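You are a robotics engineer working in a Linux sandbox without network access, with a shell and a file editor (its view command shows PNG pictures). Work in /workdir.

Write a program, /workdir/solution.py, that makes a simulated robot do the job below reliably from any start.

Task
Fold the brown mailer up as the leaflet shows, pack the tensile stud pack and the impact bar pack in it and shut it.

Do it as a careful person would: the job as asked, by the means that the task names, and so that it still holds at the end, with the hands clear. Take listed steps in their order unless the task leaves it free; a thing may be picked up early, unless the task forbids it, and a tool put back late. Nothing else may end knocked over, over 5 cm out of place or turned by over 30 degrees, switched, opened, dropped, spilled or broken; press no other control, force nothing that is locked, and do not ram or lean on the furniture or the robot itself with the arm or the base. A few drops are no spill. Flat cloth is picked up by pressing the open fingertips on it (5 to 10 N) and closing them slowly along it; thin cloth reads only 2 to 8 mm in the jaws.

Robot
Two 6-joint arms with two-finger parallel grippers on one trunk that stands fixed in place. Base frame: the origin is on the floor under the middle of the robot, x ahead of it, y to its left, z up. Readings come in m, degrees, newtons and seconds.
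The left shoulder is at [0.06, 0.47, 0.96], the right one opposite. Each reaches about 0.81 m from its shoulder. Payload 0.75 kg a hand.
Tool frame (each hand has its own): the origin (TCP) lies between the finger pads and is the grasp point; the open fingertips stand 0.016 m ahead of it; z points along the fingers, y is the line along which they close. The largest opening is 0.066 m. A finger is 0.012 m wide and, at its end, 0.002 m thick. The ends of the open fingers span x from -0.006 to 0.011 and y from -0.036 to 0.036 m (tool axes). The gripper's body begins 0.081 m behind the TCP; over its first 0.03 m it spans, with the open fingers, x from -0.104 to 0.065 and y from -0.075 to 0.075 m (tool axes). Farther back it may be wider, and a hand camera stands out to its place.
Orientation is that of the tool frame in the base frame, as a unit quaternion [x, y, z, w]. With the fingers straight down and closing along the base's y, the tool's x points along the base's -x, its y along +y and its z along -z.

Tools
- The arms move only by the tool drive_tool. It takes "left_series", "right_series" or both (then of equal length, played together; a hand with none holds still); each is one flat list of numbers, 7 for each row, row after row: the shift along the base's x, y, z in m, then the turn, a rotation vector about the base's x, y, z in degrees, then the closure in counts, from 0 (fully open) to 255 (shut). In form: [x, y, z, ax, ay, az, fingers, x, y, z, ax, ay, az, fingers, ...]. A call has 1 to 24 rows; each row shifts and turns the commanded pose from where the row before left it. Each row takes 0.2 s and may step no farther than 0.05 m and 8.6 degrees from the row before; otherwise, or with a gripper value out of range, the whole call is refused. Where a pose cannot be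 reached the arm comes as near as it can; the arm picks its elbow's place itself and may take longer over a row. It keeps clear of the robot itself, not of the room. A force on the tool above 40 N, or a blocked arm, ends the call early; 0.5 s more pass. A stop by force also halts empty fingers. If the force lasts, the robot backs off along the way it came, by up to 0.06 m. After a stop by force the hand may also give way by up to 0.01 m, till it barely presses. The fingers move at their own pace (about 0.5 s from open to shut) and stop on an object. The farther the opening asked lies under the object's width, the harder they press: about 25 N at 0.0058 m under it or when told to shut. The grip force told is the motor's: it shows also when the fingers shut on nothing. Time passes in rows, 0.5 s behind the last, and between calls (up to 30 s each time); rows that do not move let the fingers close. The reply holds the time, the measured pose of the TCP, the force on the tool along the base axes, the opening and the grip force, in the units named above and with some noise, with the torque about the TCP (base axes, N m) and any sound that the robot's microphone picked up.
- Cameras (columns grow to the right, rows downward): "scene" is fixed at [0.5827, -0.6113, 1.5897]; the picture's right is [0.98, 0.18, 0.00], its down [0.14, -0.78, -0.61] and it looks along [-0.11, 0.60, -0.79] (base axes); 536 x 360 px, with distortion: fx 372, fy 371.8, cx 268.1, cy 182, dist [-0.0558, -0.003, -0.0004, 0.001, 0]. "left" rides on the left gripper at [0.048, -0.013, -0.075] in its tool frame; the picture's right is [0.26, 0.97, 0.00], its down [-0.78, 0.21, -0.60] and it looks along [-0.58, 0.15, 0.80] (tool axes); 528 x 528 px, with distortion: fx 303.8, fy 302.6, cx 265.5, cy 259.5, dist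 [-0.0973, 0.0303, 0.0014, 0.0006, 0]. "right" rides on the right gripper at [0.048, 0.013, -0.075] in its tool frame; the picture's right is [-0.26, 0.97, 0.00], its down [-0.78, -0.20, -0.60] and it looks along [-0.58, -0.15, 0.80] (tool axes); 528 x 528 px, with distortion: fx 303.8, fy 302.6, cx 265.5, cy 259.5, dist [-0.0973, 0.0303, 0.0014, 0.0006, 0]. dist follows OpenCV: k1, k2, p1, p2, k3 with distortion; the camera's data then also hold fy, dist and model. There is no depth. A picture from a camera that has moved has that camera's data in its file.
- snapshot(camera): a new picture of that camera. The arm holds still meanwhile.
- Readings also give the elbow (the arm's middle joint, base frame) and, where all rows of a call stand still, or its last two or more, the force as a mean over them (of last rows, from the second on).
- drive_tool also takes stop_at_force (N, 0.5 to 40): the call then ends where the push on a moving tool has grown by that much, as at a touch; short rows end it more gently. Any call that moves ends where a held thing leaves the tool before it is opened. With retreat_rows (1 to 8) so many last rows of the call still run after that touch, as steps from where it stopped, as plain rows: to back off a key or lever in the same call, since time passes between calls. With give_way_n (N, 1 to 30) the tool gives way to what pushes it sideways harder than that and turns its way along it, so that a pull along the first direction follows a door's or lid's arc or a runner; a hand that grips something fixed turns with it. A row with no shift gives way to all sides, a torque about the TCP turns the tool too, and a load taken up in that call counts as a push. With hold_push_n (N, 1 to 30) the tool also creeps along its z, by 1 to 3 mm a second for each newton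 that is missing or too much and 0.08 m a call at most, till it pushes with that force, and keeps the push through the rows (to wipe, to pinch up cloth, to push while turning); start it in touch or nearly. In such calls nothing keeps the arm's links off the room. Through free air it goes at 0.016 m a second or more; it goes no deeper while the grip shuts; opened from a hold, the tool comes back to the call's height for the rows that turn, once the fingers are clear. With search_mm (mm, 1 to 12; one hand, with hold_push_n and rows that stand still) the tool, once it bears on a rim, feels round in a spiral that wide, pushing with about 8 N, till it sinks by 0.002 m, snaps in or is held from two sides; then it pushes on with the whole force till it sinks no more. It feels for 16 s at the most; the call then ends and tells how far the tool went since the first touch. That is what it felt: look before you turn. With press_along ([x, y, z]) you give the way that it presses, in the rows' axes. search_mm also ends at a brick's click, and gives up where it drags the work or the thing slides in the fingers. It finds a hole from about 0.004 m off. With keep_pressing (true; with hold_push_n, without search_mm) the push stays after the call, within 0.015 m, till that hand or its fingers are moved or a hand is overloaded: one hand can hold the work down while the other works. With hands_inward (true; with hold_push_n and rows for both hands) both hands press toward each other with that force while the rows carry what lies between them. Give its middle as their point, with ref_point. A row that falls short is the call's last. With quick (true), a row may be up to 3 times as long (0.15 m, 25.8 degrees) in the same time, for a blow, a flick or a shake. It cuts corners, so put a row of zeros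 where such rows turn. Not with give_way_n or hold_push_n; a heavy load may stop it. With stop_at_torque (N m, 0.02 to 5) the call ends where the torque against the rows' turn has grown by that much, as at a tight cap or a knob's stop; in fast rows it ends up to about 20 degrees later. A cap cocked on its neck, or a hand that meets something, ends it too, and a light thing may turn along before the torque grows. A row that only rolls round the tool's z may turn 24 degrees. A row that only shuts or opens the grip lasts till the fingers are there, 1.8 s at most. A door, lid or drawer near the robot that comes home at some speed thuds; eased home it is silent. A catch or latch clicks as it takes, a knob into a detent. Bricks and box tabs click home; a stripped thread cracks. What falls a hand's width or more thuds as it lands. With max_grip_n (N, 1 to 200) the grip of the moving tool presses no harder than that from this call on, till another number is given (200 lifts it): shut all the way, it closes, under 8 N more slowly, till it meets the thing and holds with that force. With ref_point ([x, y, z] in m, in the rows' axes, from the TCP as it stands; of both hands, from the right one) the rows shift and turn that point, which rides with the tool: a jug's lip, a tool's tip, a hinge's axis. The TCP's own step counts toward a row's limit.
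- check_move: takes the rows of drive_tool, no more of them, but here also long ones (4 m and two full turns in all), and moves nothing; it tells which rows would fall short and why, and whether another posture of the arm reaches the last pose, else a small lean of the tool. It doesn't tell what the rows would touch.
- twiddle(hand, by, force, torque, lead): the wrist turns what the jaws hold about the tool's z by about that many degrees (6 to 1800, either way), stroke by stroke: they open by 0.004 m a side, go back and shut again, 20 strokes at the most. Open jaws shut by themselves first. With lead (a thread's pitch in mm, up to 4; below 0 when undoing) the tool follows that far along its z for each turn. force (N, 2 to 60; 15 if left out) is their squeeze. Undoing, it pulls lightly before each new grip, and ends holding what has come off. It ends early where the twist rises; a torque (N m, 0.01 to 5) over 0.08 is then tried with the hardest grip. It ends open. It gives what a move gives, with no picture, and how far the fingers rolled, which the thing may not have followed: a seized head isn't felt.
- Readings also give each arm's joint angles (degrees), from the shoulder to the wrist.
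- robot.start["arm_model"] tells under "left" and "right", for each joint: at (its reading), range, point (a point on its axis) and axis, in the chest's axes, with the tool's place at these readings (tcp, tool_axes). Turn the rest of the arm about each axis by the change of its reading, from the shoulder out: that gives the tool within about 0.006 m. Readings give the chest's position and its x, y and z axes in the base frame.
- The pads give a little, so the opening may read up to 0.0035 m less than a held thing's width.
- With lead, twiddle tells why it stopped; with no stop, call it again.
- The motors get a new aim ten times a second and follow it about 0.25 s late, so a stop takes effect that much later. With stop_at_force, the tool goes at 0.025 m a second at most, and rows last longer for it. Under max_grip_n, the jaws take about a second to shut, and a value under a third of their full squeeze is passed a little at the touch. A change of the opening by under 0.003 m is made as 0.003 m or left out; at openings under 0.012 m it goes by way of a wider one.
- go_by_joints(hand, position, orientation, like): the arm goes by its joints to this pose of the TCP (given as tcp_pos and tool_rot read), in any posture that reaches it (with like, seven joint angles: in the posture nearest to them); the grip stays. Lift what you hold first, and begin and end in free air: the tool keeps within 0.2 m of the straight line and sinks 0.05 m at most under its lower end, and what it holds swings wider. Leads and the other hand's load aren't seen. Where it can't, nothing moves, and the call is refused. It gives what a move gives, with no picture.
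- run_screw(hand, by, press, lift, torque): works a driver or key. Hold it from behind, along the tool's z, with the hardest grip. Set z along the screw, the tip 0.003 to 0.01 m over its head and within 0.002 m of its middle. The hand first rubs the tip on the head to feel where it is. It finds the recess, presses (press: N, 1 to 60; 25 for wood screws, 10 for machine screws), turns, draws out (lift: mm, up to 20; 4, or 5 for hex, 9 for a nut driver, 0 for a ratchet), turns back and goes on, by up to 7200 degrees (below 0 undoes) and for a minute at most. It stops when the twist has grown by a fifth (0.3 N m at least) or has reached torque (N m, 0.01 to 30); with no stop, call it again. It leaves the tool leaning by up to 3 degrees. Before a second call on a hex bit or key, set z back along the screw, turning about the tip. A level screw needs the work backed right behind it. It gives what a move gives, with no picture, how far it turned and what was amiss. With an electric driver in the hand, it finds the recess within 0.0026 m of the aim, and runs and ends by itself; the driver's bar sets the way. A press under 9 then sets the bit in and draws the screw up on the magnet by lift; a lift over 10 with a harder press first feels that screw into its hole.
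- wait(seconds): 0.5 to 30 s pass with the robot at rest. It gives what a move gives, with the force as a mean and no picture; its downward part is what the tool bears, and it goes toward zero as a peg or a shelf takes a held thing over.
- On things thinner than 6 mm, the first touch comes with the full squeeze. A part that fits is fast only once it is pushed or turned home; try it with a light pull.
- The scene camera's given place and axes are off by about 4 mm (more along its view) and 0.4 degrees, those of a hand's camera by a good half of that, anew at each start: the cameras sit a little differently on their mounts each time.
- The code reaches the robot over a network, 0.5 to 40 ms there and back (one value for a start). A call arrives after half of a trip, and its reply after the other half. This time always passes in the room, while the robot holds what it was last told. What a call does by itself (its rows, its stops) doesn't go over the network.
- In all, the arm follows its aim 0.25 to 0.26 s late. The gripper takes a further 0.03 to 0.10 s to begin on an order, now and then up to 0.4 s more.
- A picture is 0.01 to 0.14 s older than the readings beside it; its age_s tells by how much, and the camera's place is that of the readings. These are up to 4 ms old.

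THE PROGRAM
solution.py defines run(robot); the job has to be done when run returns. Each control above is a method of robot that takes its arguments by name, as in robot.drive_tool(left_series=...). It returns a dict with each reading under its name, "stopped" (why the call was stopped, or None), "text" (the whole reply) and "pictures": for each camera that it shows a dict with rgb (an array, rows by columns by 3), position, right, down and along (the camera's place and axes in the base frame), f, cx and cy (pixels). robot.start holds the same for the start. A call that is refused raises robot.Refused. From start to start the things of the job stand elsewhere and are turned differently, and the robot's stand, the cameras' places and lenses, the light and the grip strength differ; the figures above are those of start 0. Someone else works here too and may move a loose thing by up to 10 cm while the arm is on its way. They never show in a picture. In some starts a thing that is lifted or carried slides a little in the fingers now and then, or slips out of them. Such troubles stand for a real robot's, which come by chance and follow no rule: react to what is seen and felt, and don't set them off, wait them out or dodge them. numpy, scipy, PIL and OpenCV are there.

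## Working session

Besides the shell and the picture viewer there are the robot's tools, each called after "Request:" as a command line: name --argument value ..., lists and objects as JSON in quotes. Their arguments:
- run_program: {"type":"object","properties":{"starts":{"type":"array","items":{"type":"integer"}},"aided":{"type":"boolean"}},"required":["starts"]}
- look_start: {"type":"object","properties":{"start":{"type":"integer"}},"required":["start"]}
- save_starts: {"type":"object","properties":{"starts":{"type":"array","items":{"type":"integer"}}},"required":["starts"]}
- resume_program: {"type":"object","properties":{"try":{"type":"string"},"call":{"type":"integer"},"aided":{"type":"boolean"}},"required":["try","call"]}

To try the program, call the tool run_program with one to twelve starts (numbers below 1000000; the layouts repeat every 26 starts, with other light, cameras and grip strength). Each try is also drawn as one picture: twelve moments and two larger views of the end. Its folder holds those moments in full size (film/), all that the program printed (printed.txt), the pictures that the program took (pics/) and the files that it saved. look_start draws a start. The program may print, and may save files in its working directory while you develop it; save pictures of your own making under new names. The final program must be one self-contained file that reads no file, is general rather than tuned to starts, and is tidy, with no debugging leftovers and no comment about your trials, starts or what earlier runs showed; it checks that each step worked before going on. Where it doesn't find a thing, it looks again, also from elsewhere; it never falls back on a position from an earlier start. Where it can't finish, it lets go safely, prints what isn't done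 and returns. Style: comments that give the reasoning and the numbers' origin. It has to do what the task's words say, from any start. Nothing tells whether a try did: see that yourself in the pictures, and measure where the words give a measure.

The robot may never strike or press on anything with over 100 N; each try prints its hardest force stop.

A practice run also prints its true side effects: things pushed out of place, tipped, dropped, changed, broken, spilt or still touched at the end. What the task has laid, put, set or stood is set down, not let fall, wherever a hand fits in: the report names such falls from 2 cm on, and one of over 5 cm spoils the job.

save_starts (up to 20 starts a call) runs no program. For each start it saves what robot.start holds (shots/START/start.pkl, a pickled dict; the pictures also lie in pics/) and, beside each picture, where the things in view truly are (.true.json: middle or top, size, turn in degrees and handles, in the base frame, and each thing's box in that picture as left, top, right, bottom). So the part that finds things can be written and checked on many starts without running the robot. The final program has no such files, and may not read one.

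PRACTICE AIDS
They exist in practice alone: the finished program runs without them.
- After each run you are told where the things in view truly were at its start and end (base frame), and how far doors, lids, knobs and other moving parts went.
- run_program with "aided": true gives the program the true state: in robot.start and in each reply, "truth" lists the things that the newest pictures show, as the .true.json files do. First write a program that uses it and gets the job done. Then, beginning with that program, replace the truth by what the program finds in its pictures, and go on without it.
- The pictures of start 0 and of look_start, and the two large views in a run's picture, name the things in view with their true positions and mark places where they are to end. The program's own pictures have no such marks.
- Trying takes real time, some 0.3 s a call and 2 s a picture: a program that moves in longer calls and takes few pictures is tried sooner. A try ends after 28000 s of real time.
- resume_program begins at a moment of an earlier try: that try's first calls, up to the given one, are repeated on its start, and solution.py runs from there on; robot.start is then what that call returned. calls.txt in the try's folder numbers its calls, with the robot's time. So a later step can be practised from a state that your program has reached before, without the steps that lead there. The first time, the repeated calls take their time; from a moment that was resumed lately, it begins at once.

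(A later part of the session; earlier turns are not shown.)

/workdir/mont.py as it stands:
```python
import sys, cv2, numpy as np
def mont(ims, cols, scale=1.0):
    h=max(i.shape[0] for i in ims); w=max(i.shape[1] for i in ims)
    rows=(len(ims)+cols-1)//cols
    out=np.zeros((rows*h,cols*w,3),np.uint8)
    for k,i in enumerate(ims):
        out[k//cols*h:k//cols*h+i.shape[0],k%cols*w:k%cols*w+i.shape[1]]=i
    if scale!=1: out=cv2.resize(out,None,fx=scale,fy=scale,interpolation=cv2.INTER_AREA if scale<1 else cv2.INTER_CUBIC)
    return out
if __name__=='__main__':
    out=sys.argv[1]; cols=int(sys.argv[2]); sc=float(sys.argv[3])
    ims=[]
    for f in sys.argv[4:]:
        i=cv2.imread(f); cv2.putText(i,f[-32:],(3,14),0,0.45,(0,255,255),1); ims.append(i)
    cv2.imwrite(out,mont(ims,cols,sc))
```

View /workdir/view/a.png

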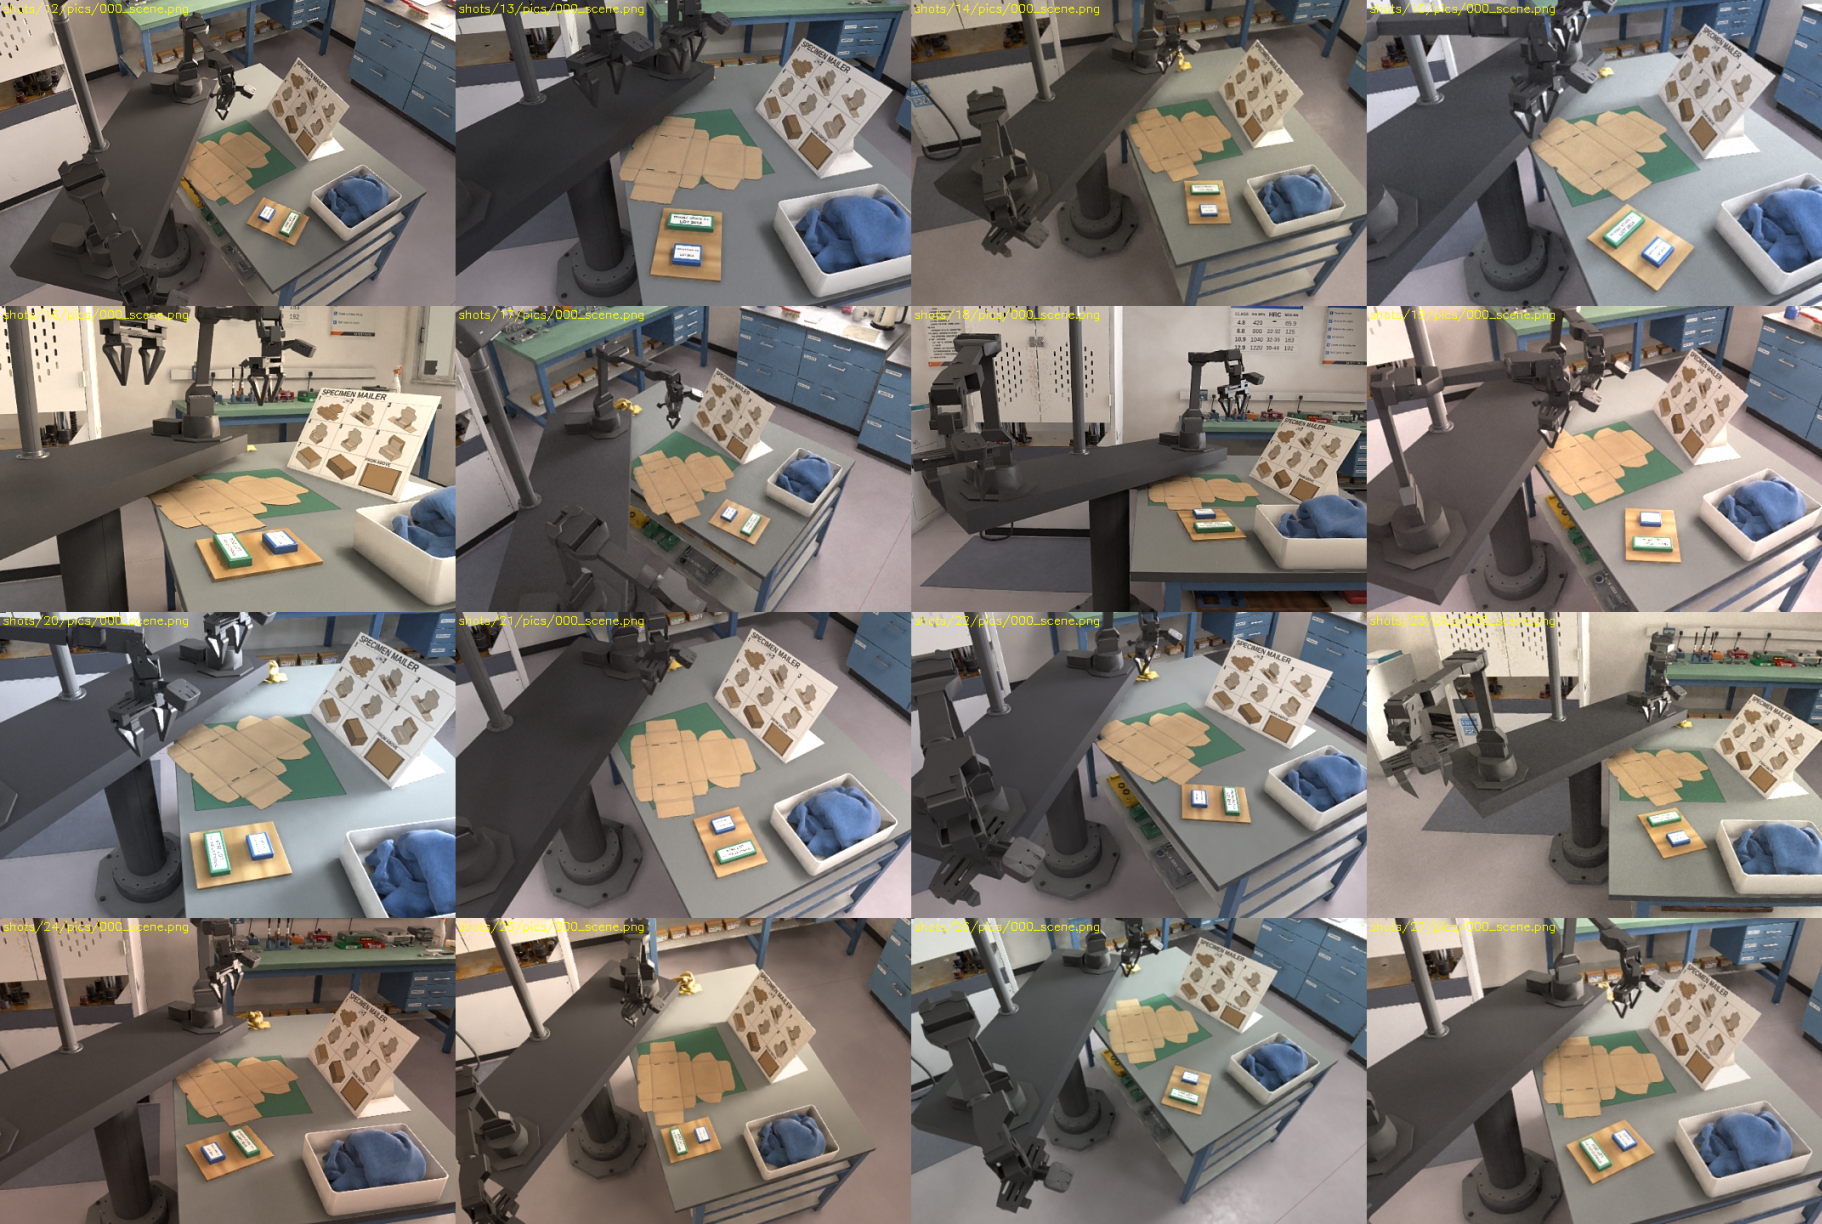

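```bash
cd /workdir; python3 mont.py view/a.png 4 0.9 shots/{0,1,3,7,10,16,18,24}/pics/000_left.png
python3 - <<'E'
import cv2
i=cv2.imread('/workdir/shots/16/pics/000_scene.png')[85:235,330:536]
cv2.imwrite('/workdir/view/b.png',cv2.resize(i,None,fx=6,fy=6,interpolation=cv2.INTER_CUBIC))
E
```

```text
(no output)
```

View /workdir/view/a.png

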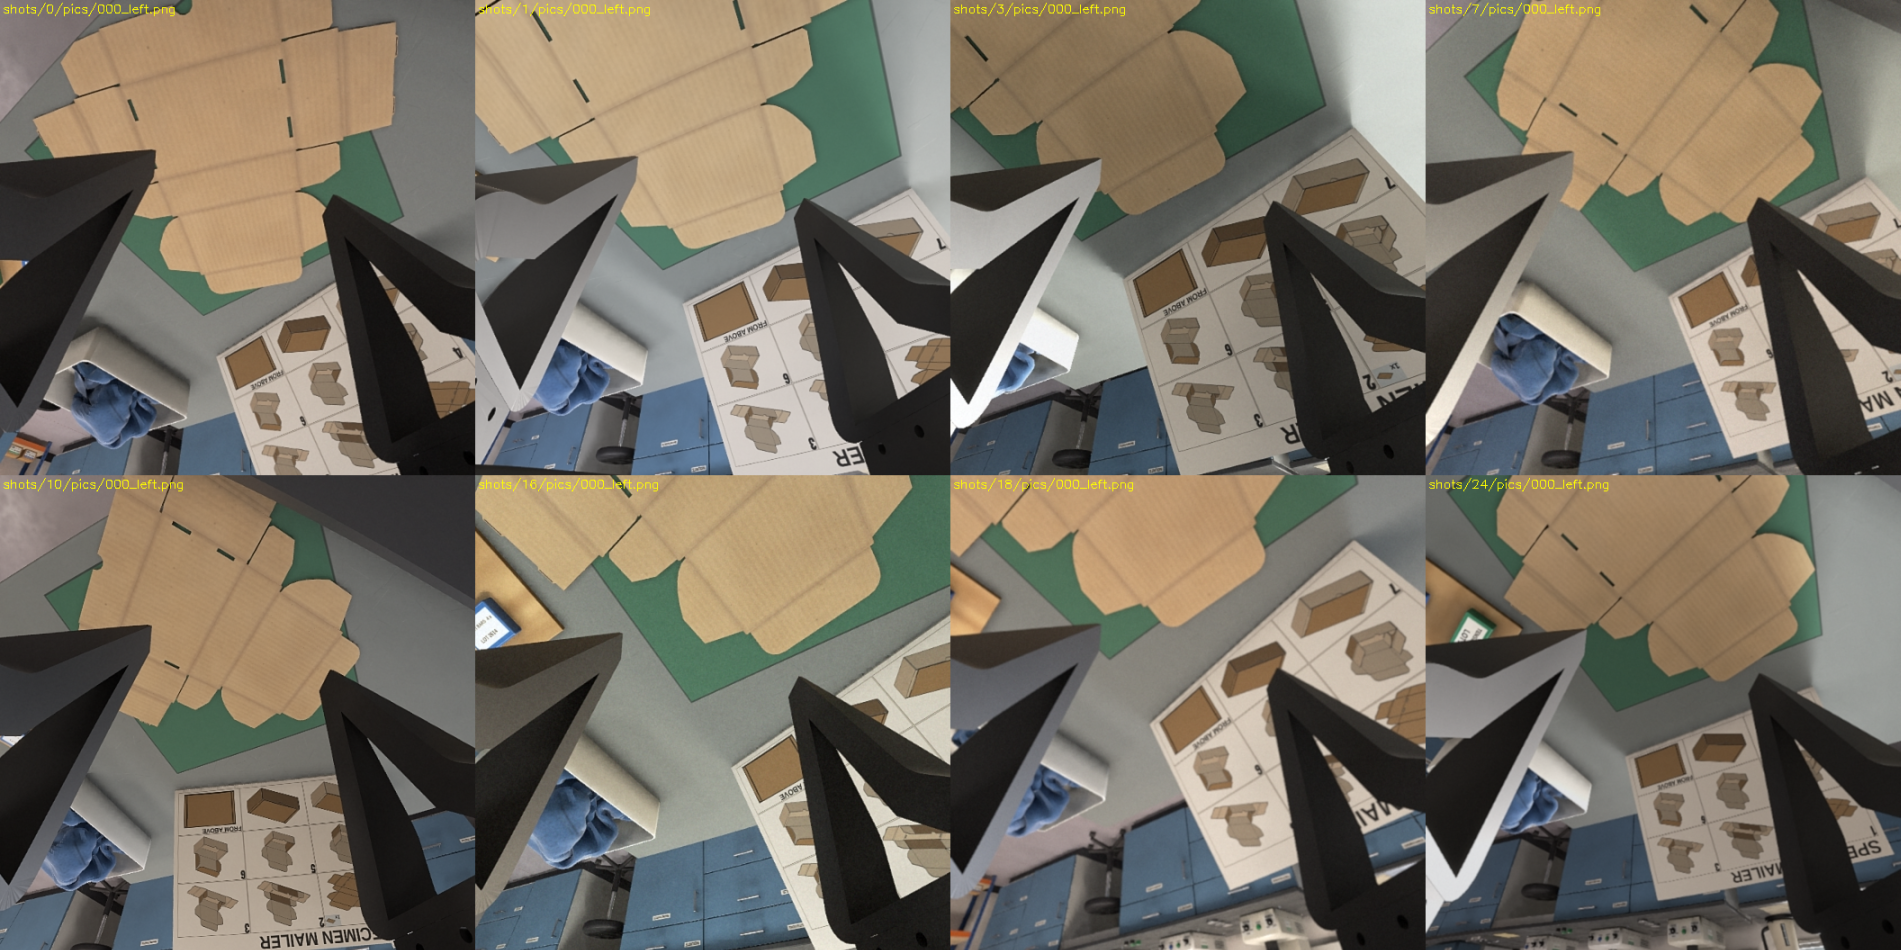

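View /workdir/view/b.png

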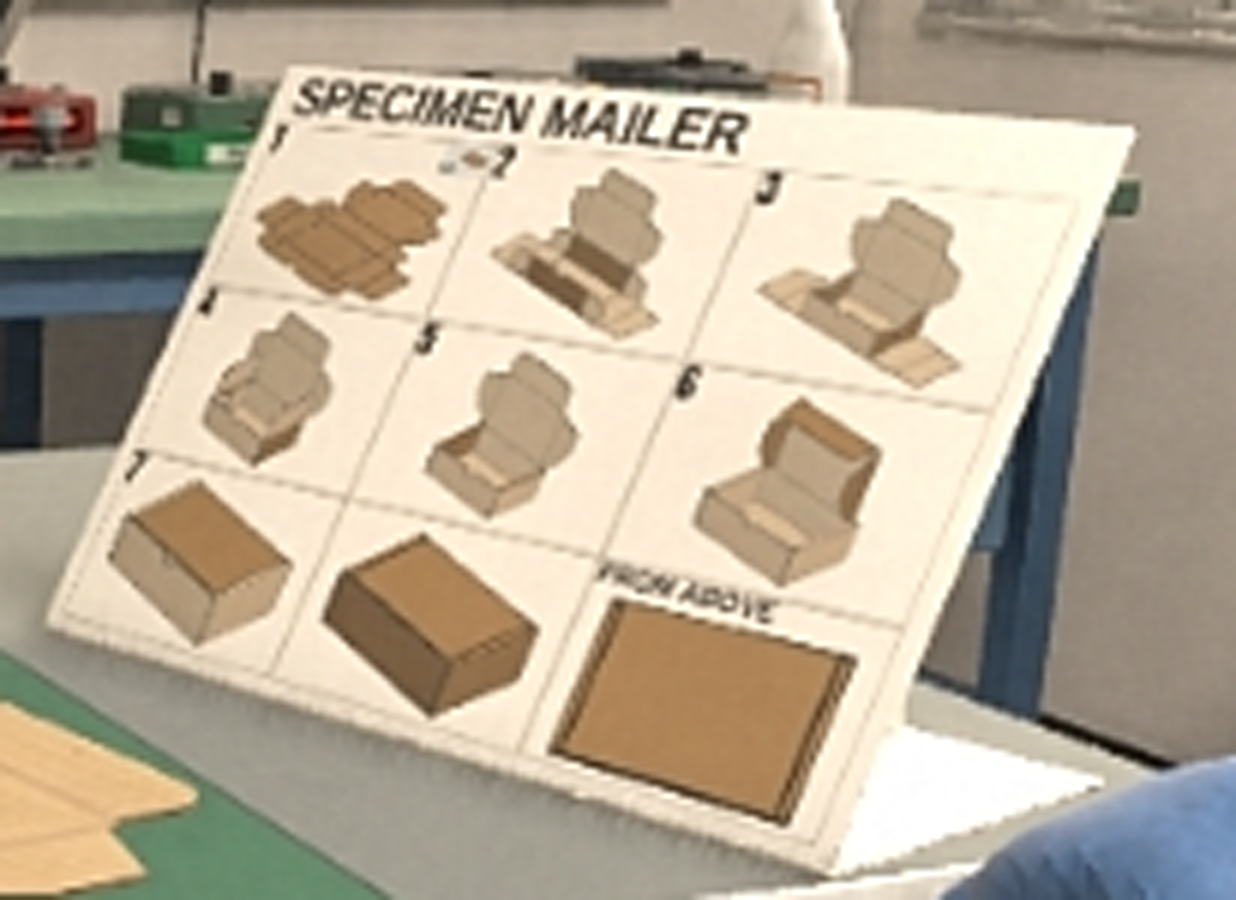

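```bash
cd /workdir; mkdir -p dev; cat > dev/lib0.py <<'E'
import numpy as np, cv2, pickle, json
from scipy.spatial.transform import Rotation as Rot
np.set_printoptions(precision=4, suppress=True, linewidth=200)
def unit(v):
    v=np.asarray(v,float); return v/np.linalg.norm(v)
def frame(z,y):
    z=unit(z); y=np.asarray(y,float); y=unit(y-z*(y@z)); return np.column_stack([np.cross(y,z),y,z])
def rv(R): return np.degrees(Rot.from_matrix(R).as_rotvec())
def rot(v): return Rot.from_rotvec(np.radians(v)).as_matrix()
DOWN=frame([0,0,-1],[0,1,0])
class Bot:
    def __init__(s,robot):
        s.r=robot; s.last=robot.start; s.log=[]; s.truth={}
        s.cmd={h:[s.p(h),s.R(h)] for h in('left','right')}
        s.g={h:0 if s.last[h+'_grip_width']>0.06 else 255 for h in('left','right')}
        s.take(robot.start)
    def p(s,h): return np.array(s.last[h+'_tcp_pos'],float)
    def R(s,h): return Rot.from_quat(s.last[h+'_tool_rot']).as_matrix()
    def F(s,h): return np.array(s.last[h+'_contact_force'],float)
    def take(s,r):
        s.last={**s.last,**r}
        for t in r.get('truth',[]) if isinstance(r.get('truth',[]),list) else r['truth'].get('things',[]): s.truth[t['name']]=t
        return r
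    def snap(s,c):
        r=s.take(s.r.snapshot(camera=c)); return r['pictures'][c]
    def go(s,left=None,right=None,v=0.04,w=8.0,hold=0,**kw):
        T={'left':left,'right':right}; T={h:t for h,t in T.items() if t is not None}
        n=1
        for h,t in T.items():
            n=max(n,int(np.ceil(np.linalg.norm(t[0]-s.cmd[h][0])/v)),int(np.ceil(np.linalg.norm(rv(t[1]@s.cmd[h][1].T))/w)))
        rows={}
        for h,t in T.items():
            if len(t)>2: s.g[h]=t[2]
            row=list((t[0]-s.cmd[h][0])/n)+list(rv(t[1]@s.cmd[h][1].T)/n)+[s.g[h]]
            rows[h]=[row]*n+[[0]*6+[s.g[h]]]*hold
            s.cmd[h]=[np.array(t[0],float),t[1]]
        for i in range(0,n+hold,24):
            r=s.take(s.r.drive_tool(**{h+'_series':[float(x) for row in rr[i:i+24] for x in row] for h,rr in rows.items()},**kw))
            if r['stopped']: print('STOP',r['stopped']); break
        return r
    def show(s,h,tag=''):
        print(tag,h,'cmd',s.cmd[h][0],'err mm',(s.p(h)-s.cmd[h][0])*1000,'deg',rv(s.R(h)@s.cmd[h][1].T).round(1),'F',s.F(h),'w',s.last[h+'_grip_width'],'q',s.last[h+'_joint angles'])
E
cat > dev/e1.py <<'E'
def run(robot):
    b=Bot(robot)
    print(robot.start.keys()); print(robot.start.get('truth'))
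    r=b.go(left=(b.cmd['left'][0],b.cmd['left'][1]),hold=2); print(r['text']); print(r.keys(), r['pictures'].keys())
    for k in range(3):
        b.go(left=(b.cmd['left'][0],b.cmd['left'][1]),hold=1); b.show('left','still')
    for k in range(3):
        b.go(left=(b.cmd['left'][0]+[0.02,0,0],b.cmd['left'][1])); b.show('left','x')
    for k in range(4):
        b.go(left=(b.cmd['left'][0]+[-0.002,0,0],b.cmd['left'][1])); b.show('left','-x')
    Rz=rot([0,0,25])
    b.go(left=(np.array([0.42,0.25,0.98]),Rz@rot([0,-15,0])@DOWN)); b.show('left'); b.snap('left'); b.snap('scene')
    b.go(left=(np.array([0.46,0.27,0.93]),Rz@rot([0,-30,0])@DOWN)); b.show('left'); b.snap('left')
    b.go(left=(np.array([0.42,0.15,1.0]),Rz@rot([0,25,0])@DOWN)); b.show('left'); b.snap('left')
    b.go(left=(np.array([0.36,0.12,0.95]),Rz@rot([0,25,0])@DOWN)); b.show('left'); b.snap('left')
    b.go(left=(np.array([0.36,0.12,0.85]),Rz@rot([0,25,0])@DOWN)); b.show('left'); b.snap('left')
    b.go(left=(np.array([0.50,0.19,0.88]),Rz@rot([0,25,0])@DOWN)); b.show('left'); b.snap('left')
    b.go(left=(np.array([0.40,0.12,0.9]),DOWN),right=(np.array([0.40,-0.1,0.9]),rot([0,0,90])@rot([0,-35,0])@DOWN)); b.show('left'); b.show('right'); b.snap('right')
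    b.go(left=(np.array([0.40,0.12,0.9]),rot([0,0,-90])@DOWN)); b.show('left'); b.snap('right')
    b.go(left=(np.array([0.40,0.12,0.9]),rot([0,0,-90])@DOWN,255),hold=3); b.show('left'); b.snap('right'); b.snap('left'); b.snap('scene')
E
cat dev/lib0.py dev/e1.py > solution.py
```

```text
(no output)
```

Request:
run_program --starts '[0]' --aided true

```text
start 0: the program ran to its end; ended at 24 s after 32 calls; force stops 0; side effects: none; picture: runs/003_start0/film.png
truly, at the start (base frame, m): brown mailer middle [0.348, 0.115, 0.741], turned -66.0 degrees; tensile stud pack middle [0.628, -0.234, 0.756], turned 173.0 degrees; brown mailer inside top [0.351, 0.117, 0.743], turned -66.0 degrees; impact bar pack middle [0.639, -0.139, 0.756], turned 173.0 degrees; brown mailer front wall middle [0.265, 0.079, 0.741], turned to 0.0 degrees (shut 90.0, open 0.0); brown mailer left outer wall middle [0.296, 0.232, 0.741], turned to 0.0 degrees (shut 90.0, open 0.0); brown mailer back wall middle [0.431, 0.152, 0.741], turned to -0.0 degrees (shut 90.0, open 0.0); brown mailer left front ear middle [0.216, 0.191, 0.741], turned to -0.0 degrees (shut 90.0, open 0.0); brown mailer left wall top middle [0.283, 0.262, 0.741], turned to 0.0 degrees (shut 90.0, open 0.0); brown mailer left back ear middle [0.38, 0.263, 0.741], turned to 0.0 degrees (shut 90.0, open 0.0); brown mailer right outer wall middle [0.399, -0.002, 0.741], turned to 0.0 degrees (shut 90.0, open 0.0); brown mailer left inner wall middle [0.27, 0.292, 0.741], turned to 0.0 degrees (shut 90.0, open 0.0); brown mailer right front ear middle [0.315, -0.033, 0.741], turned to -0.0 degrees (shut 90.0, open 0.0); brown mailer right back ear middle [0.479, 0.04, 0.741], turned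 to 0.0 degrees (shut 90.0, open 0.0); brown mailer lid middle [0.513, 0.188, 0.741], turned to -0.0 degrees (shut 90.0, open 0.0); brown mailer right wall top middle [0.413, -0.032, 0.741], turned to 0.0 degrees (shut 90.0, open 0.0)
truly, at the end (base frame, m): brown mailer middle [0.348, 0.115, 0.741], turned -66.0 degrees; tensile stud pack middle [0.628, -0.234, 0.756], turned 173.0 degrees; brown mailer inside top [0.351, 0.117, 0.743], turned -66.0 degrees; impact bar pack middle [0.639, -0.139, 0.756], turned 173.0 degrees; brown mailer back wall middle [0.431, 0.152, 0.741], turned to -0.0 degrees (shut 90.0, open 0.0); brown mailer right inner wall middle [0.426, -0.061, 0.741], turned to 0.0 degrees (shut 90.0, open 0.0); brown mailer right wall top middle [0.413, -0.032, 0.741], turned to 0.0 degrees (shut 90.0, open 0.0); brown mailer right outer wall middle [0.399, -0.002, 0.741], turned to 0.0 degrees (shut 90.0, open 0.0); brown mailer right front ear middle [0.315, -0.033, 0.741], turned to -0.0 degrees (shut 90.0, open 0.0); brown mailer right back ear middle [0.479, 0.04, 0.741], turned to 0.0 degrees (shut 90.0, open 0.0); brown mailer lid middle [0.513, 0.188, 0.741], turned to -0.0 degrees (shut 90.0, open 0.0); brown mailer left back ear middle [0.38, 0.263, 0.741], turned to 0.0 degrees (shut 90.0, open 0.0); brown mailer front wall middle [0.265, 0.079, 0.741], turned to 0.0 degrees (shut 90.0, open 0.0); brown mailer left outer wall middle [0.296, 0.232, 0.741], turned to 0.0 degrees (shut 90.0, open 0.0); brown mailer right lid wing middle [0.558, 0.089, 0.741], turned to 0.0 degrees (shut 90.0, open 0.0); brown mailer left lid wing middle [0.47, 0.288, 0.741], turned to 0.0 degrees (shut 90.0, open 0.0)
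truly, parts that move: brown mailer front wall turns from 90 (shut) to 0 (open) degrees: 0 at the start, 0 to 0 on the way, 0 at the end; brown mailer left outer wall turns from 90 (shut) to 0 (open) degrees: 0 at the start, 0 to 0 on the way, 0 at the end; brown mailer back wall turns from 90 (shut) to 0 (open) degrees: -0 at the start, -0 to -0 on the way, -0 at the end; brown mailer left front ear turns from 90 (shut) to 0 (open) degrees: -0 at the start, -0 to -0 on the way, -0 at the end; brown mailer left wall top turns from 90 (shut) to 0 (open) degrees: 0 at the start, 0 to 0 on the way, 0 at the end; brown mailer left back ear turns from 90 (shut) to 0 (open) degrees: 0 at the start, 0 to 0 on the way, 0 at the end; brown mailer right outer wall turns from 90 (shut) to 0 (open) degrees: 0 at the start, 0 to 0 on the way, 0 at the end; brown mailer left inner wall turns from 90 (shut) to 0 (open) degrees: 0 at the start, 0 to 0 on the way, 0 at the end
 14.5, 0.0, 78.8, 0.1, 88.1, 51.2]
x left cmd [0.3468 0.1352 1.0183] err mm [-2.7  1.8  0.4] deg [0.1 0.1 0.2] F [-6.2  8.3 -3.5] w 0.0659 q [49.5, 16.6, 0.0, 75.7, 0.1, 89.1, 49.4]
x left cmd [0.3668 0.1352 1.0183] err mm [-3.4  1.1 -0.2] deg [0.1 0.1 0.2] F [-8.   7.9 -3.5] w 0.0659 q [47.7, 19.4, 0.0, 71.6, 0.1, 90.3, 47.6]
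x left cmd [0.3868 0.1352 1.0183] err mm [-2.6  0.8  0.7] deg [0.  0.2 0.2] F [-8.2  8.5 -4. ] w 0.0659 q [45.8, 22.6, 0.0, 66.5, 0.1, 92.3, 45.8]
-x left cmd [0.3848 0.1352 1.0183] err mm [ 0.2 -0.1  1. ] deg [0.  0.1 0.1] F [ 1.4 -1.3  2.6] w 0.0659 q [45.8, 22.8, 0.0, 66.2, 0.1, 92.4, 45.7]
-x left cmd [0.3828 0.1352 1.0183] err mm [ 2.3 -0.2  0.9] deg [-0.1  0.1  0.1] F [ 4.2 -3.8  4. ] w 0.0659 q [45.8, 22.8, 0.0, 66.2, 0.1, 92.3, 45.7]
-x left cmd [0.3808 0.1352 1.0183] err mm [ 3.2  0.4 -1.7] deg [0.2 0.2 0.1] F [ 6.2 -5.5  2.3] w 0.0659 q [45.9, 22.8, 0.0, 66.7, 0.1, 92.1, 45.7]
-x left cmd [0.3788 0.1352 1.0183] err mm [ 3.4  0.7 -4. ] deg [0.3 0.6 0.1] F [ 9.2 -8.1  3.8] w 0.0659 q [46.0, 22.8, 0.0, 67.2, 0.1, 91.9, 45.8]
 left cmd [0.42 0.25 0.98] err mm [-1.5 -2.3 -3.4] deg [ 0.2  0.6 -0.6] F [ 7.7 -6.6  0. ] w 0.0659 q [37.9, 9.3, 0.0, 95.5, -13.9, 69.3, 66.5]
 left cmd [0.46 0.27 0.93] err mm [-2.7  2.1  4.3] deg [-0.3 -0.1 -0.1] F [ 1.1 -0.1  3.8] w 0.0659 q [37.9, 11.9, 0.0, 104.6, -33.2, 53.5, 80.7]
 left cmd [0.42 0.15 1.  ] err mm [-1.3 -0.3 -1. ] deg [ 0.8 -0.7  0.1] F [-12.4   8.4  -2.9] w 0.0659 q [33.5, 34.5, 0.0, 53.9, 20.8, 103.9, 61.6]
 left cmd [0.36 0.12 0.95] err mm [ 2.7  2.2 -7.6] deg [0.8 0.3 0.3] F [11.8 -8.3 -0.5] w 0.0659 q [39.6, 29.9, 0.0, 73.1, 22.1, 89.1, 62.4]
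 left cmd [0.36 0.12 0.85] err mm [0.8 3.6 4.9] deg [ 0.2 -0.8  0.9] F [1.2 0.1 4.2] w 0.0659 q [39.6, 34.5, 0.0, 82.6, 22.9, 74.6, 57.0]
 left cmd [0.5  0.19 0.88] err mm [-2.3  2.6 -2.2] deg [0.2 0.1 0.9] F [-14.4   6.3   0.3] w 0.0659 q [25.1, 51.2, 0.0, 47.1, 19.3, 97.8, 51.0]
 left cmd [0.4  0.12 0.9 ] err mm [-0.7  2.4 -8.8] deg [0.2 0.9 0.1] F [ 9.5 -9.9 -1.1] w 0.0659 q [45.5, 30.7, 0.0, 78.1, 0.5, 72.0, 45.4]
 right cmd [ 0.4 -0.1  0.9] err mm [-7.3 -3.  -1.3] deg [-0.4  1.8  0.6] F [-9.2 -5.4  2.1] w 0.0659 q [36.8, 21.6, 0.0, 99.2, 40.9, 46.2, -78.9]
 left cmd [0.4  0.12 0.9 ] err mm [-4.2  1.9 -1.9] deg [0.4 2.2 0.2] F [-6.3  5.9 -1.9] w 0.0659 q [45.5, 30.6, 0.0, 77.0, 1.3, 74.3, -44.7]
 left cmd [0.4  0.12 0.9 ] err mm [-3.   0.6 -0.3] deg [ 0.1  2.  -0. ] F [ 0.1 -1.5  1.1] w 0.0 q [45.5, 30.6, 0.0, 76.6, 1.4, 74.3, -45.0]
```

```bash
cd /workdir; ls runs/003_start0 runs/003_start0/pics | head -60; head -c 7000 runs/003_start0/printed.txt | cut -c1-900; cat runs/003_start0/calls.txt | cut -c1-200| head -10
```

```text
runs/003_start0:
calls.txt
film
film.png
pics
printed.txt
solution.py

runs/003_start0/pics:
000_left.json
000_left.png
000_right.json
000_right.png
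000_scene.json
000_scene.png
014_left.json
014_left.png
015_scene.json
015_scene.png
017_left.json
017_left.png
019_left.json
019_left.png
021_left.json
021_left.png
024_left.json
024_left.png
026_left.json
026_left.png
028_right.json
028_right.png
031_right.json
031_right.png
033_right.json
033_right.png
034_left.json
034_left.png
035_scene.json
035_scene.png
dict_keys(['stopped', 'text', 'time', 'left_tcp_pos', 'left_tool_rot', 'left_contact_force', 'left_ft_torque', 'left_grip_width', 'left_grip_force', 'left_joint angles', 'left_elbow', 'right_tcp_pos', 'right_tool_rot', 'right_contact_force', 'right_ft_torque', 'right_grip_width', 'right_grip_force', 'right_joint angles', 'right_elbow', 'chest position', 'chest axes', 'truth', 'pictures', 'arm_model'])
[{'name': 'brown mailer', 'centre': [0.348, 0.115, 0.741], 'size': [0.196, 0.123, 0.003], 'yaw': -66.0, 'tilt': 0, 'foot_top_z': [0.74, 0.743]}, {'name': 'tensile stud pack', 'centre': [0.628, -0.234, 0.756], 'size': [0.11, 0.042, 0.017], 'yaw': 173.0, 'tilt': 0, 'foot_top_z': [0.748, 0.765]}, {'name': 'brown mailer inside', 'top': [0.351, 0.117, 0.743], 'size': [0.152, 0.096], 'yaw': -66.0}, {'name': 'impact bar pack', 'centre': [0.639, -0.139, 0.756], 'size': [0.062, 0.048, 0.017], 'yaw': 173.0, 'tilt': 0, 'foot_top_z': [0.748, 0.765]}, {'name': 'brown mailer front wall', 'centre': [0.265, 0.079, 0.741], 'moves': 'turns', 'axis': [-0.4, 0.91, 0.0], 'pivot': [0.291, 0.09, 0.741], 'now': 0.0, 'shut_open': [90.0, 0.0]}, {'name': 'brown mailer left outer wall', 'centre': [0.296, 0.232, 0.741], 'moves': 'turns', 'axis': [0.91, 0.4, 0.0], 'pivot': [0.308, 0.205, 0.741], 'now': 0.0, 'shut_ope
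time: 1.1
left_tcp_pos: [0.3264, 0.136, 1.0184]
left_tool_rot: [0.002, 1.0, 0.009, -0.008]
left_contact_force: [-3.6, 3.7, -2.5]
left_mean force: [-3.03, 3.64, -2.31]
left_ft_torque: [-0.09, -0.07, 0.04]
left_grip_width: 0.0659
left_grip_force: 0.0
left_joint angles: [51.4, 14.5, 0.0, 78.8, 0.1, 88.1, 51.2]
left_elbow: [0.143, 0.366, 1.2362]
right_tcp_pos: [0.3178, -0.1549, 1.0604]
right_tool_rot: [-0.002, 1.0, -0.007, -0.006]
right_contact_force: [3.0, 3.9, 2.2]
right_mean force: [2.38, 3.39, 2.36]
right_ft_torque: [-0.15, -0.01, -0.01]
right_grip_width: 0.0659
right_grip_force: 0.1
right_joint angles: [50.7, 10.2, 0.0, 76.9, 0.1, 94.1, 50.4]
right_elbow: [0.1311, -0.384, 1.245]
left joints allow a turn about the tool's z of: [220.0, -120.0]
chest position: [0.0001, 0.0001, 0.9599]
chest axes: [[1.0, 0.0, 0.0], [0.0, 1.0, 0.0], [0.0, 0.0, 1.0]]
dict_keys(['stopped', 'text', 'time', 'left_tcp_pos', 'left_tool_rot', 'left_contact_force', 'left_mean force', 'left_ft_torque', 'left_grip_width', 'left_grip_force', 'left_joint angles', 'left_elbow', 'right_tcp_pos', 'right_tool_rot', 'right_contact_force', 'right_mean force', 'right_ft_torque', 'right_grip_width', 'right_grip_force', 'right_joint angles', 'right_elbow', "left joints allow a turn about the tool's z of", 'chest position', 'chest axes', 'truth', 'pictures']) dict_keys([])
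still left cmd [0.3268 0.1352 1.0183] err mm [-0.3  0.7  0.2] deg [0.1 0.1 0. ] F [-4.1  4.1 -2.6] w 0.0659 q [51.4, 14.5, 0.0, 78.8, 0.1, 88.1, 51.2]
still left cmd [0.3268 0.1352 1.0183] err mm [-0.3  0.7  0.3] deg [0.1 0.1 0. ] F [-2.4  4.1 -1.7] w 0.0659 q [51.4, 14.5, 0.0, 78.8, 0.1, 88.1, 51.2]
still left cmd [0.3268 0.1352 1.0183] err mm [-0.2  0.7  0.3] deg [0.1 0.1 0. ] F [-3.6  4.3 -1.1] w 0.0659 q [51.4, 14.5, 0.0, 78.8, 0.1, 88.1, 51.2]
x left cmd [0.3468 0.1352 1.0183] err mm [-2.7  1.8  0.4] deg [0.1 0.1 0.2] F [-6.2  8.3 -3.5] w 0.0659 q [49.5, 16.6, 0.0, 75.7, 0.1, 89.1, 49.4]
x left cmd [0.3668 0.1352 1.0183] err mm [-3.4  1.1 -0.2] deg [0.1 0.1 0.2] F [-8.   7.9 -3.5] w 0.0659 q [47.7, 19.4, 0.0, 71.6, 0.1, 90.3, 47.6]
x left cmd [0.3868 0.1352 1.0183] err mm [-2.6  0.8  0.7] deg [0.  0.2 0.2] F [-8.2  8.5 -4. ] w 0.0659 q [45.8, 22.6, 0.0, 66.5, 0.1, 92.3, 45.8]
-x left cmd [0.3848 0.1352 1.0183] err mm [ 0.2 -0.1  1. ] deg [0.  0.1 0.1] F [ 1.4 -1.3  2.6] w 0.0659 q [45.8, 22.8, 0.0, 66.2, 0.1, 92.4, 45.7]
-x left cmd [0.3828 0.1352 1.0183] err mm [ 2.3 -0.2  0.9] deg [-0.1  0.1  0.1] F [ 4.2 -3.8  4. ] w 0.0659 q [45.8, 22.8, 0.0, 66.2, 0.1, 92.3, 45.7]
-x left cmd [0.3808 0.1352 1.0183] err mm [ 3.2  0.4 -1.7] deg [0.2 0.2 0.1] F [ 6.2 -5.5  2.3] w 0.0659 q [45.9, 22.8, 0.0, 66.7, 0.1, 92.1, 45.7]
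-x left cmd [0.3788 0.1352 1.0183] err mm [ 3.4  0.7 -4. ] deg [0.3 0.6 0.1] F [ 9.2 -8.1  3.8] w 0.0659 q [46.0, 22.8, 0.0, 67.2, 0.1, 91.9, 45.8]
 left cmd [0.42 0.25 0.98] err mm [-1.5 -2.3 -3.4] deg [ 0.2  0.6 -0.6] F [ 7.7 -6.6  0. ] w 0.0659 q [37.9, 9.3, 0.0, 95.5, -13.9, 69.3, 66.5]
 left cmd [0.46 0.27 0.93] err mm [-2.7  2.1  4.3] deg [-0.3 -0.1 -0.1] F [ 1.1 -0.1  3.8] w 0.0659 q [37.9, 11.9, 0.0, 104.6, -33.2, 53.5, 80.7]
 left cmd [0.42 0.15 1.  ] err mm [-1.3 -0.3 -1. ] deg [ 0.8 -0.7  0.1] F [-12.4   8.4  -2.9] w 0.0659 q [33.5, 34.5, 0.0, 53.9, 20.8, 103.9, 61.6]
 left cmd [0.36 0.12 0.95] err mm [ 2.7  2.2 -7.6] deg [0.8 0.3 0.3] F [11.8 -8.3 -0.5] w 0.0659 q [39.6, 29.9, 0.0, 73.1, 22.1, 89.1, 62.4]
 left cmd [0.36 0.12 0.85] err mm [0.8 3.6 4.9] deg [ 0.2 -0.8  0.9] F [1.2 0.1 4.2] w 0.0659 q [39.6, 34.5, 0.0, 82.6, 22.9, 74.6, 57.0]
 left cmd [0.5  0.19 0.88] err mm [-2.3  2.6 -2.2] deg [0
1 1.1 s drive_tool
2 2.1 s drive_tool
3 3.0 s drive_tool
4 3.9 s drive_tool
5 4.6 s drive_tool
6 5.3 s drive_tool
7 6.0 s drive_tool
8 6.7 s drive_tool
9 7.4 s drive_tool
10 8.2 s drive_tool
```

```bash
cd /workdir/runs/003_start0/pics; python3 /workdir/mont.py /workdir/view/a.png 4 0.9 014_left.png 017_left.png 019_left.png 021_left.png 024_left.png 026_left.png 028_right.png 031_right.png 033_right.png 034_left.png 035_scene.png 015_scene.png
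```

```text
(no output)
```

View /workdir/view/a.png

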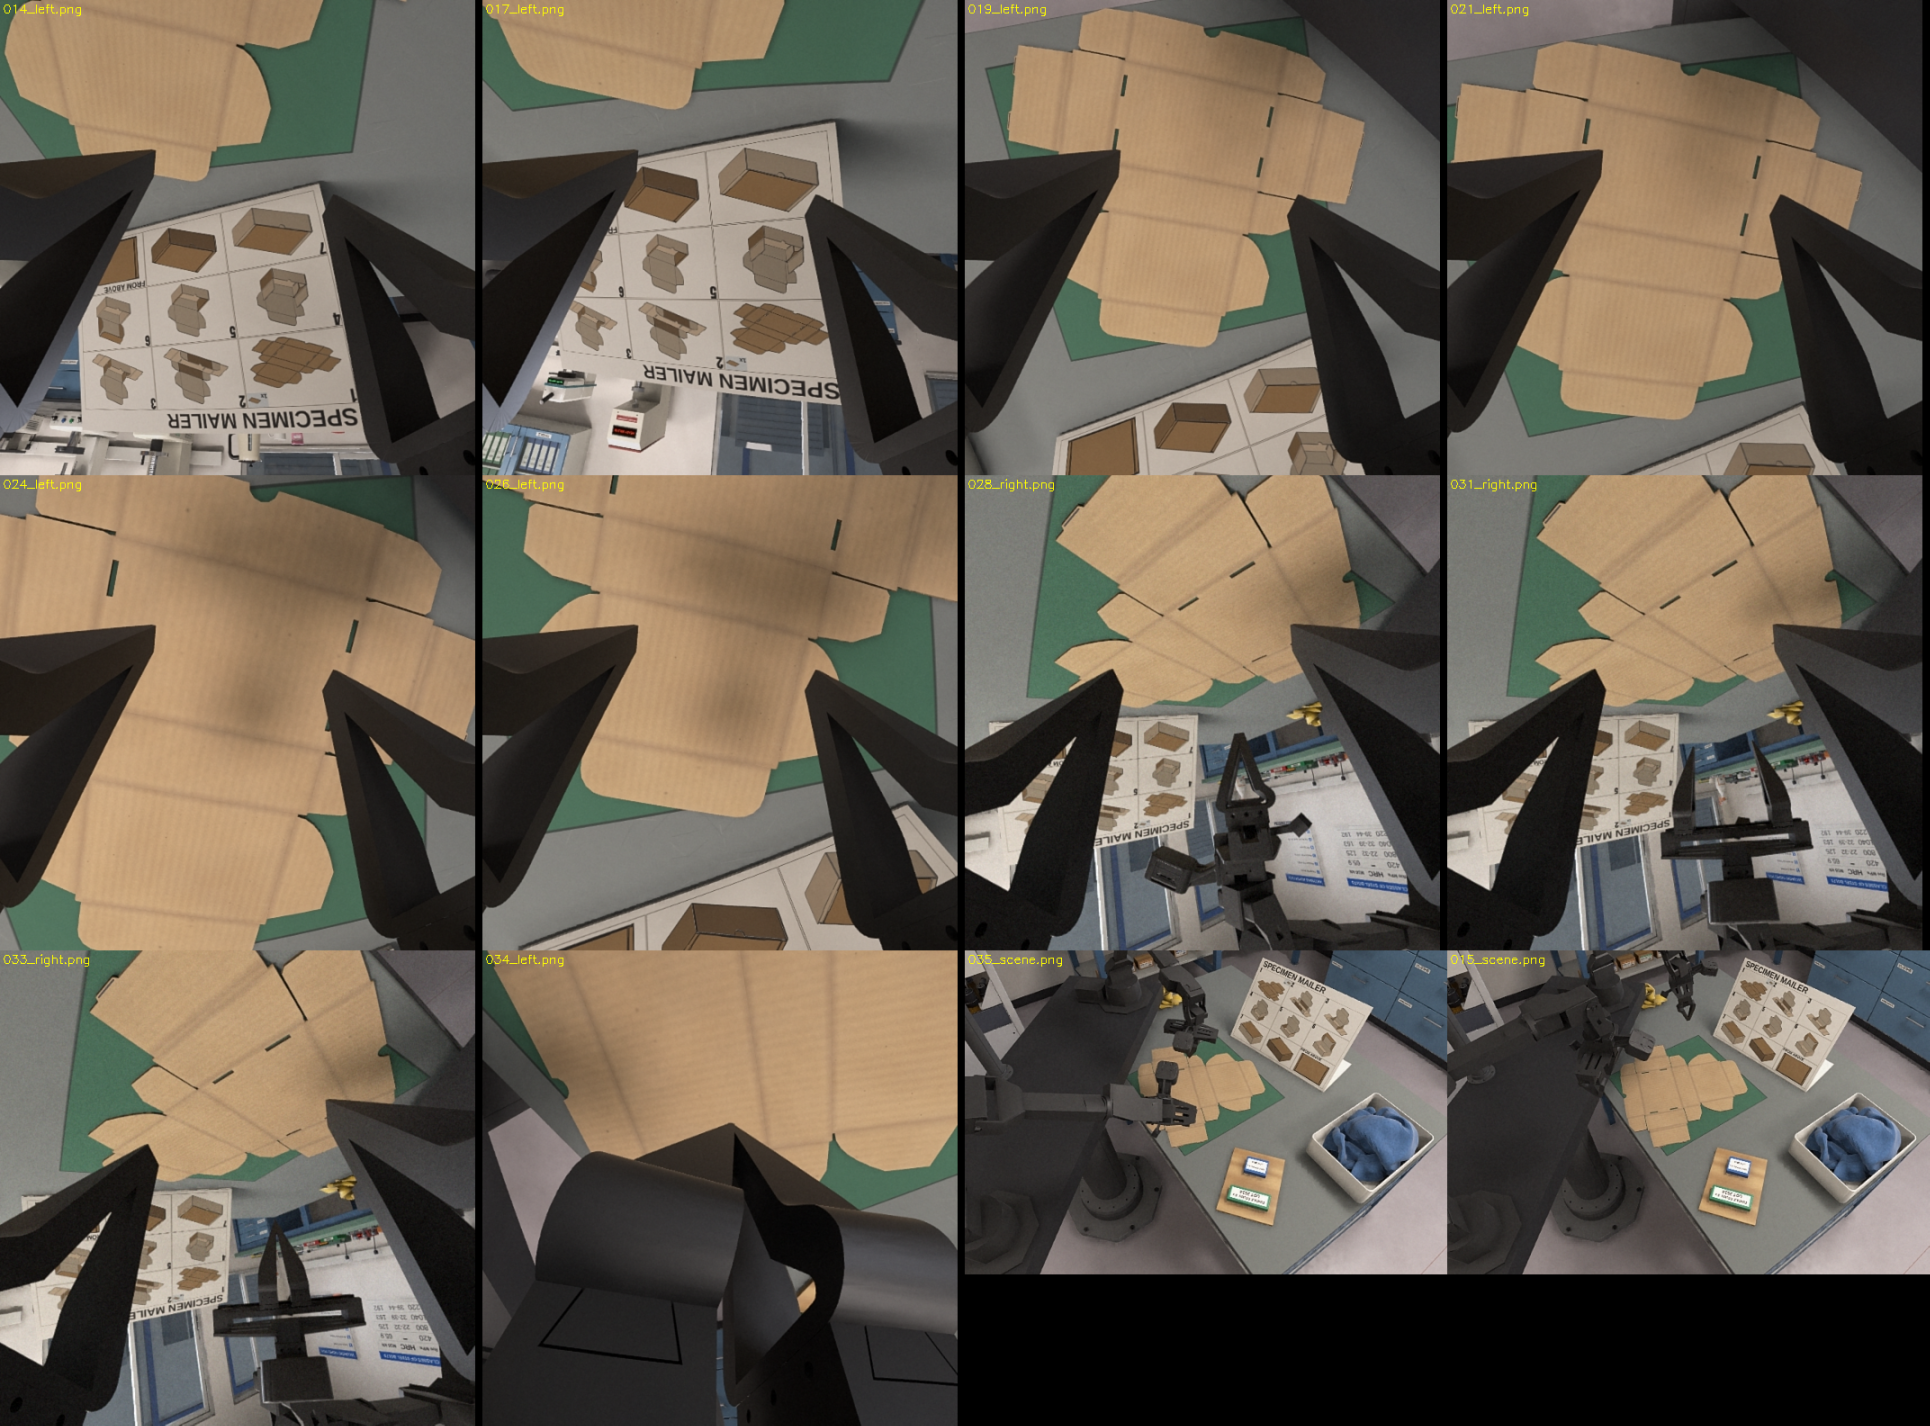

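```bash
cd /workdir/runs/003_start0/pics; python3 - <<'E'
import cv2, numpy as np
a=cv2.imread('017_left.png')[120:460,70:420][::-1,::-1]
a=cv2.resize(a,None,fx=3,fy=3,interpolation=cv2.INTER_CUBIC)
b=cv2.imread('014_left.png')[190:490,70:410][::-1,::-1]
b=cv2.resize(b,(int(340*1020/300),1020),interpolation=cv2.INTER_CUBIC)
cv2.imwrite('/workdir/view/a.png',np.hstack([a,b])[:, :2000])
ims=[]
for f in ['028_right.png','031_right.png','033_right.png']:
    i=cv2.imread(f)[270:528,190:420].astype(float)/255
    ims.append(cv2.resize((i**0.55*255).astype(np.uint8),None,fx=2.7,fy=2.7,interpolation=cv2.INTER_CUBIC))
cv2.imwrite('/workdir/view/b.png',np.hstack(ims))
E
```

```text
(no output)
```

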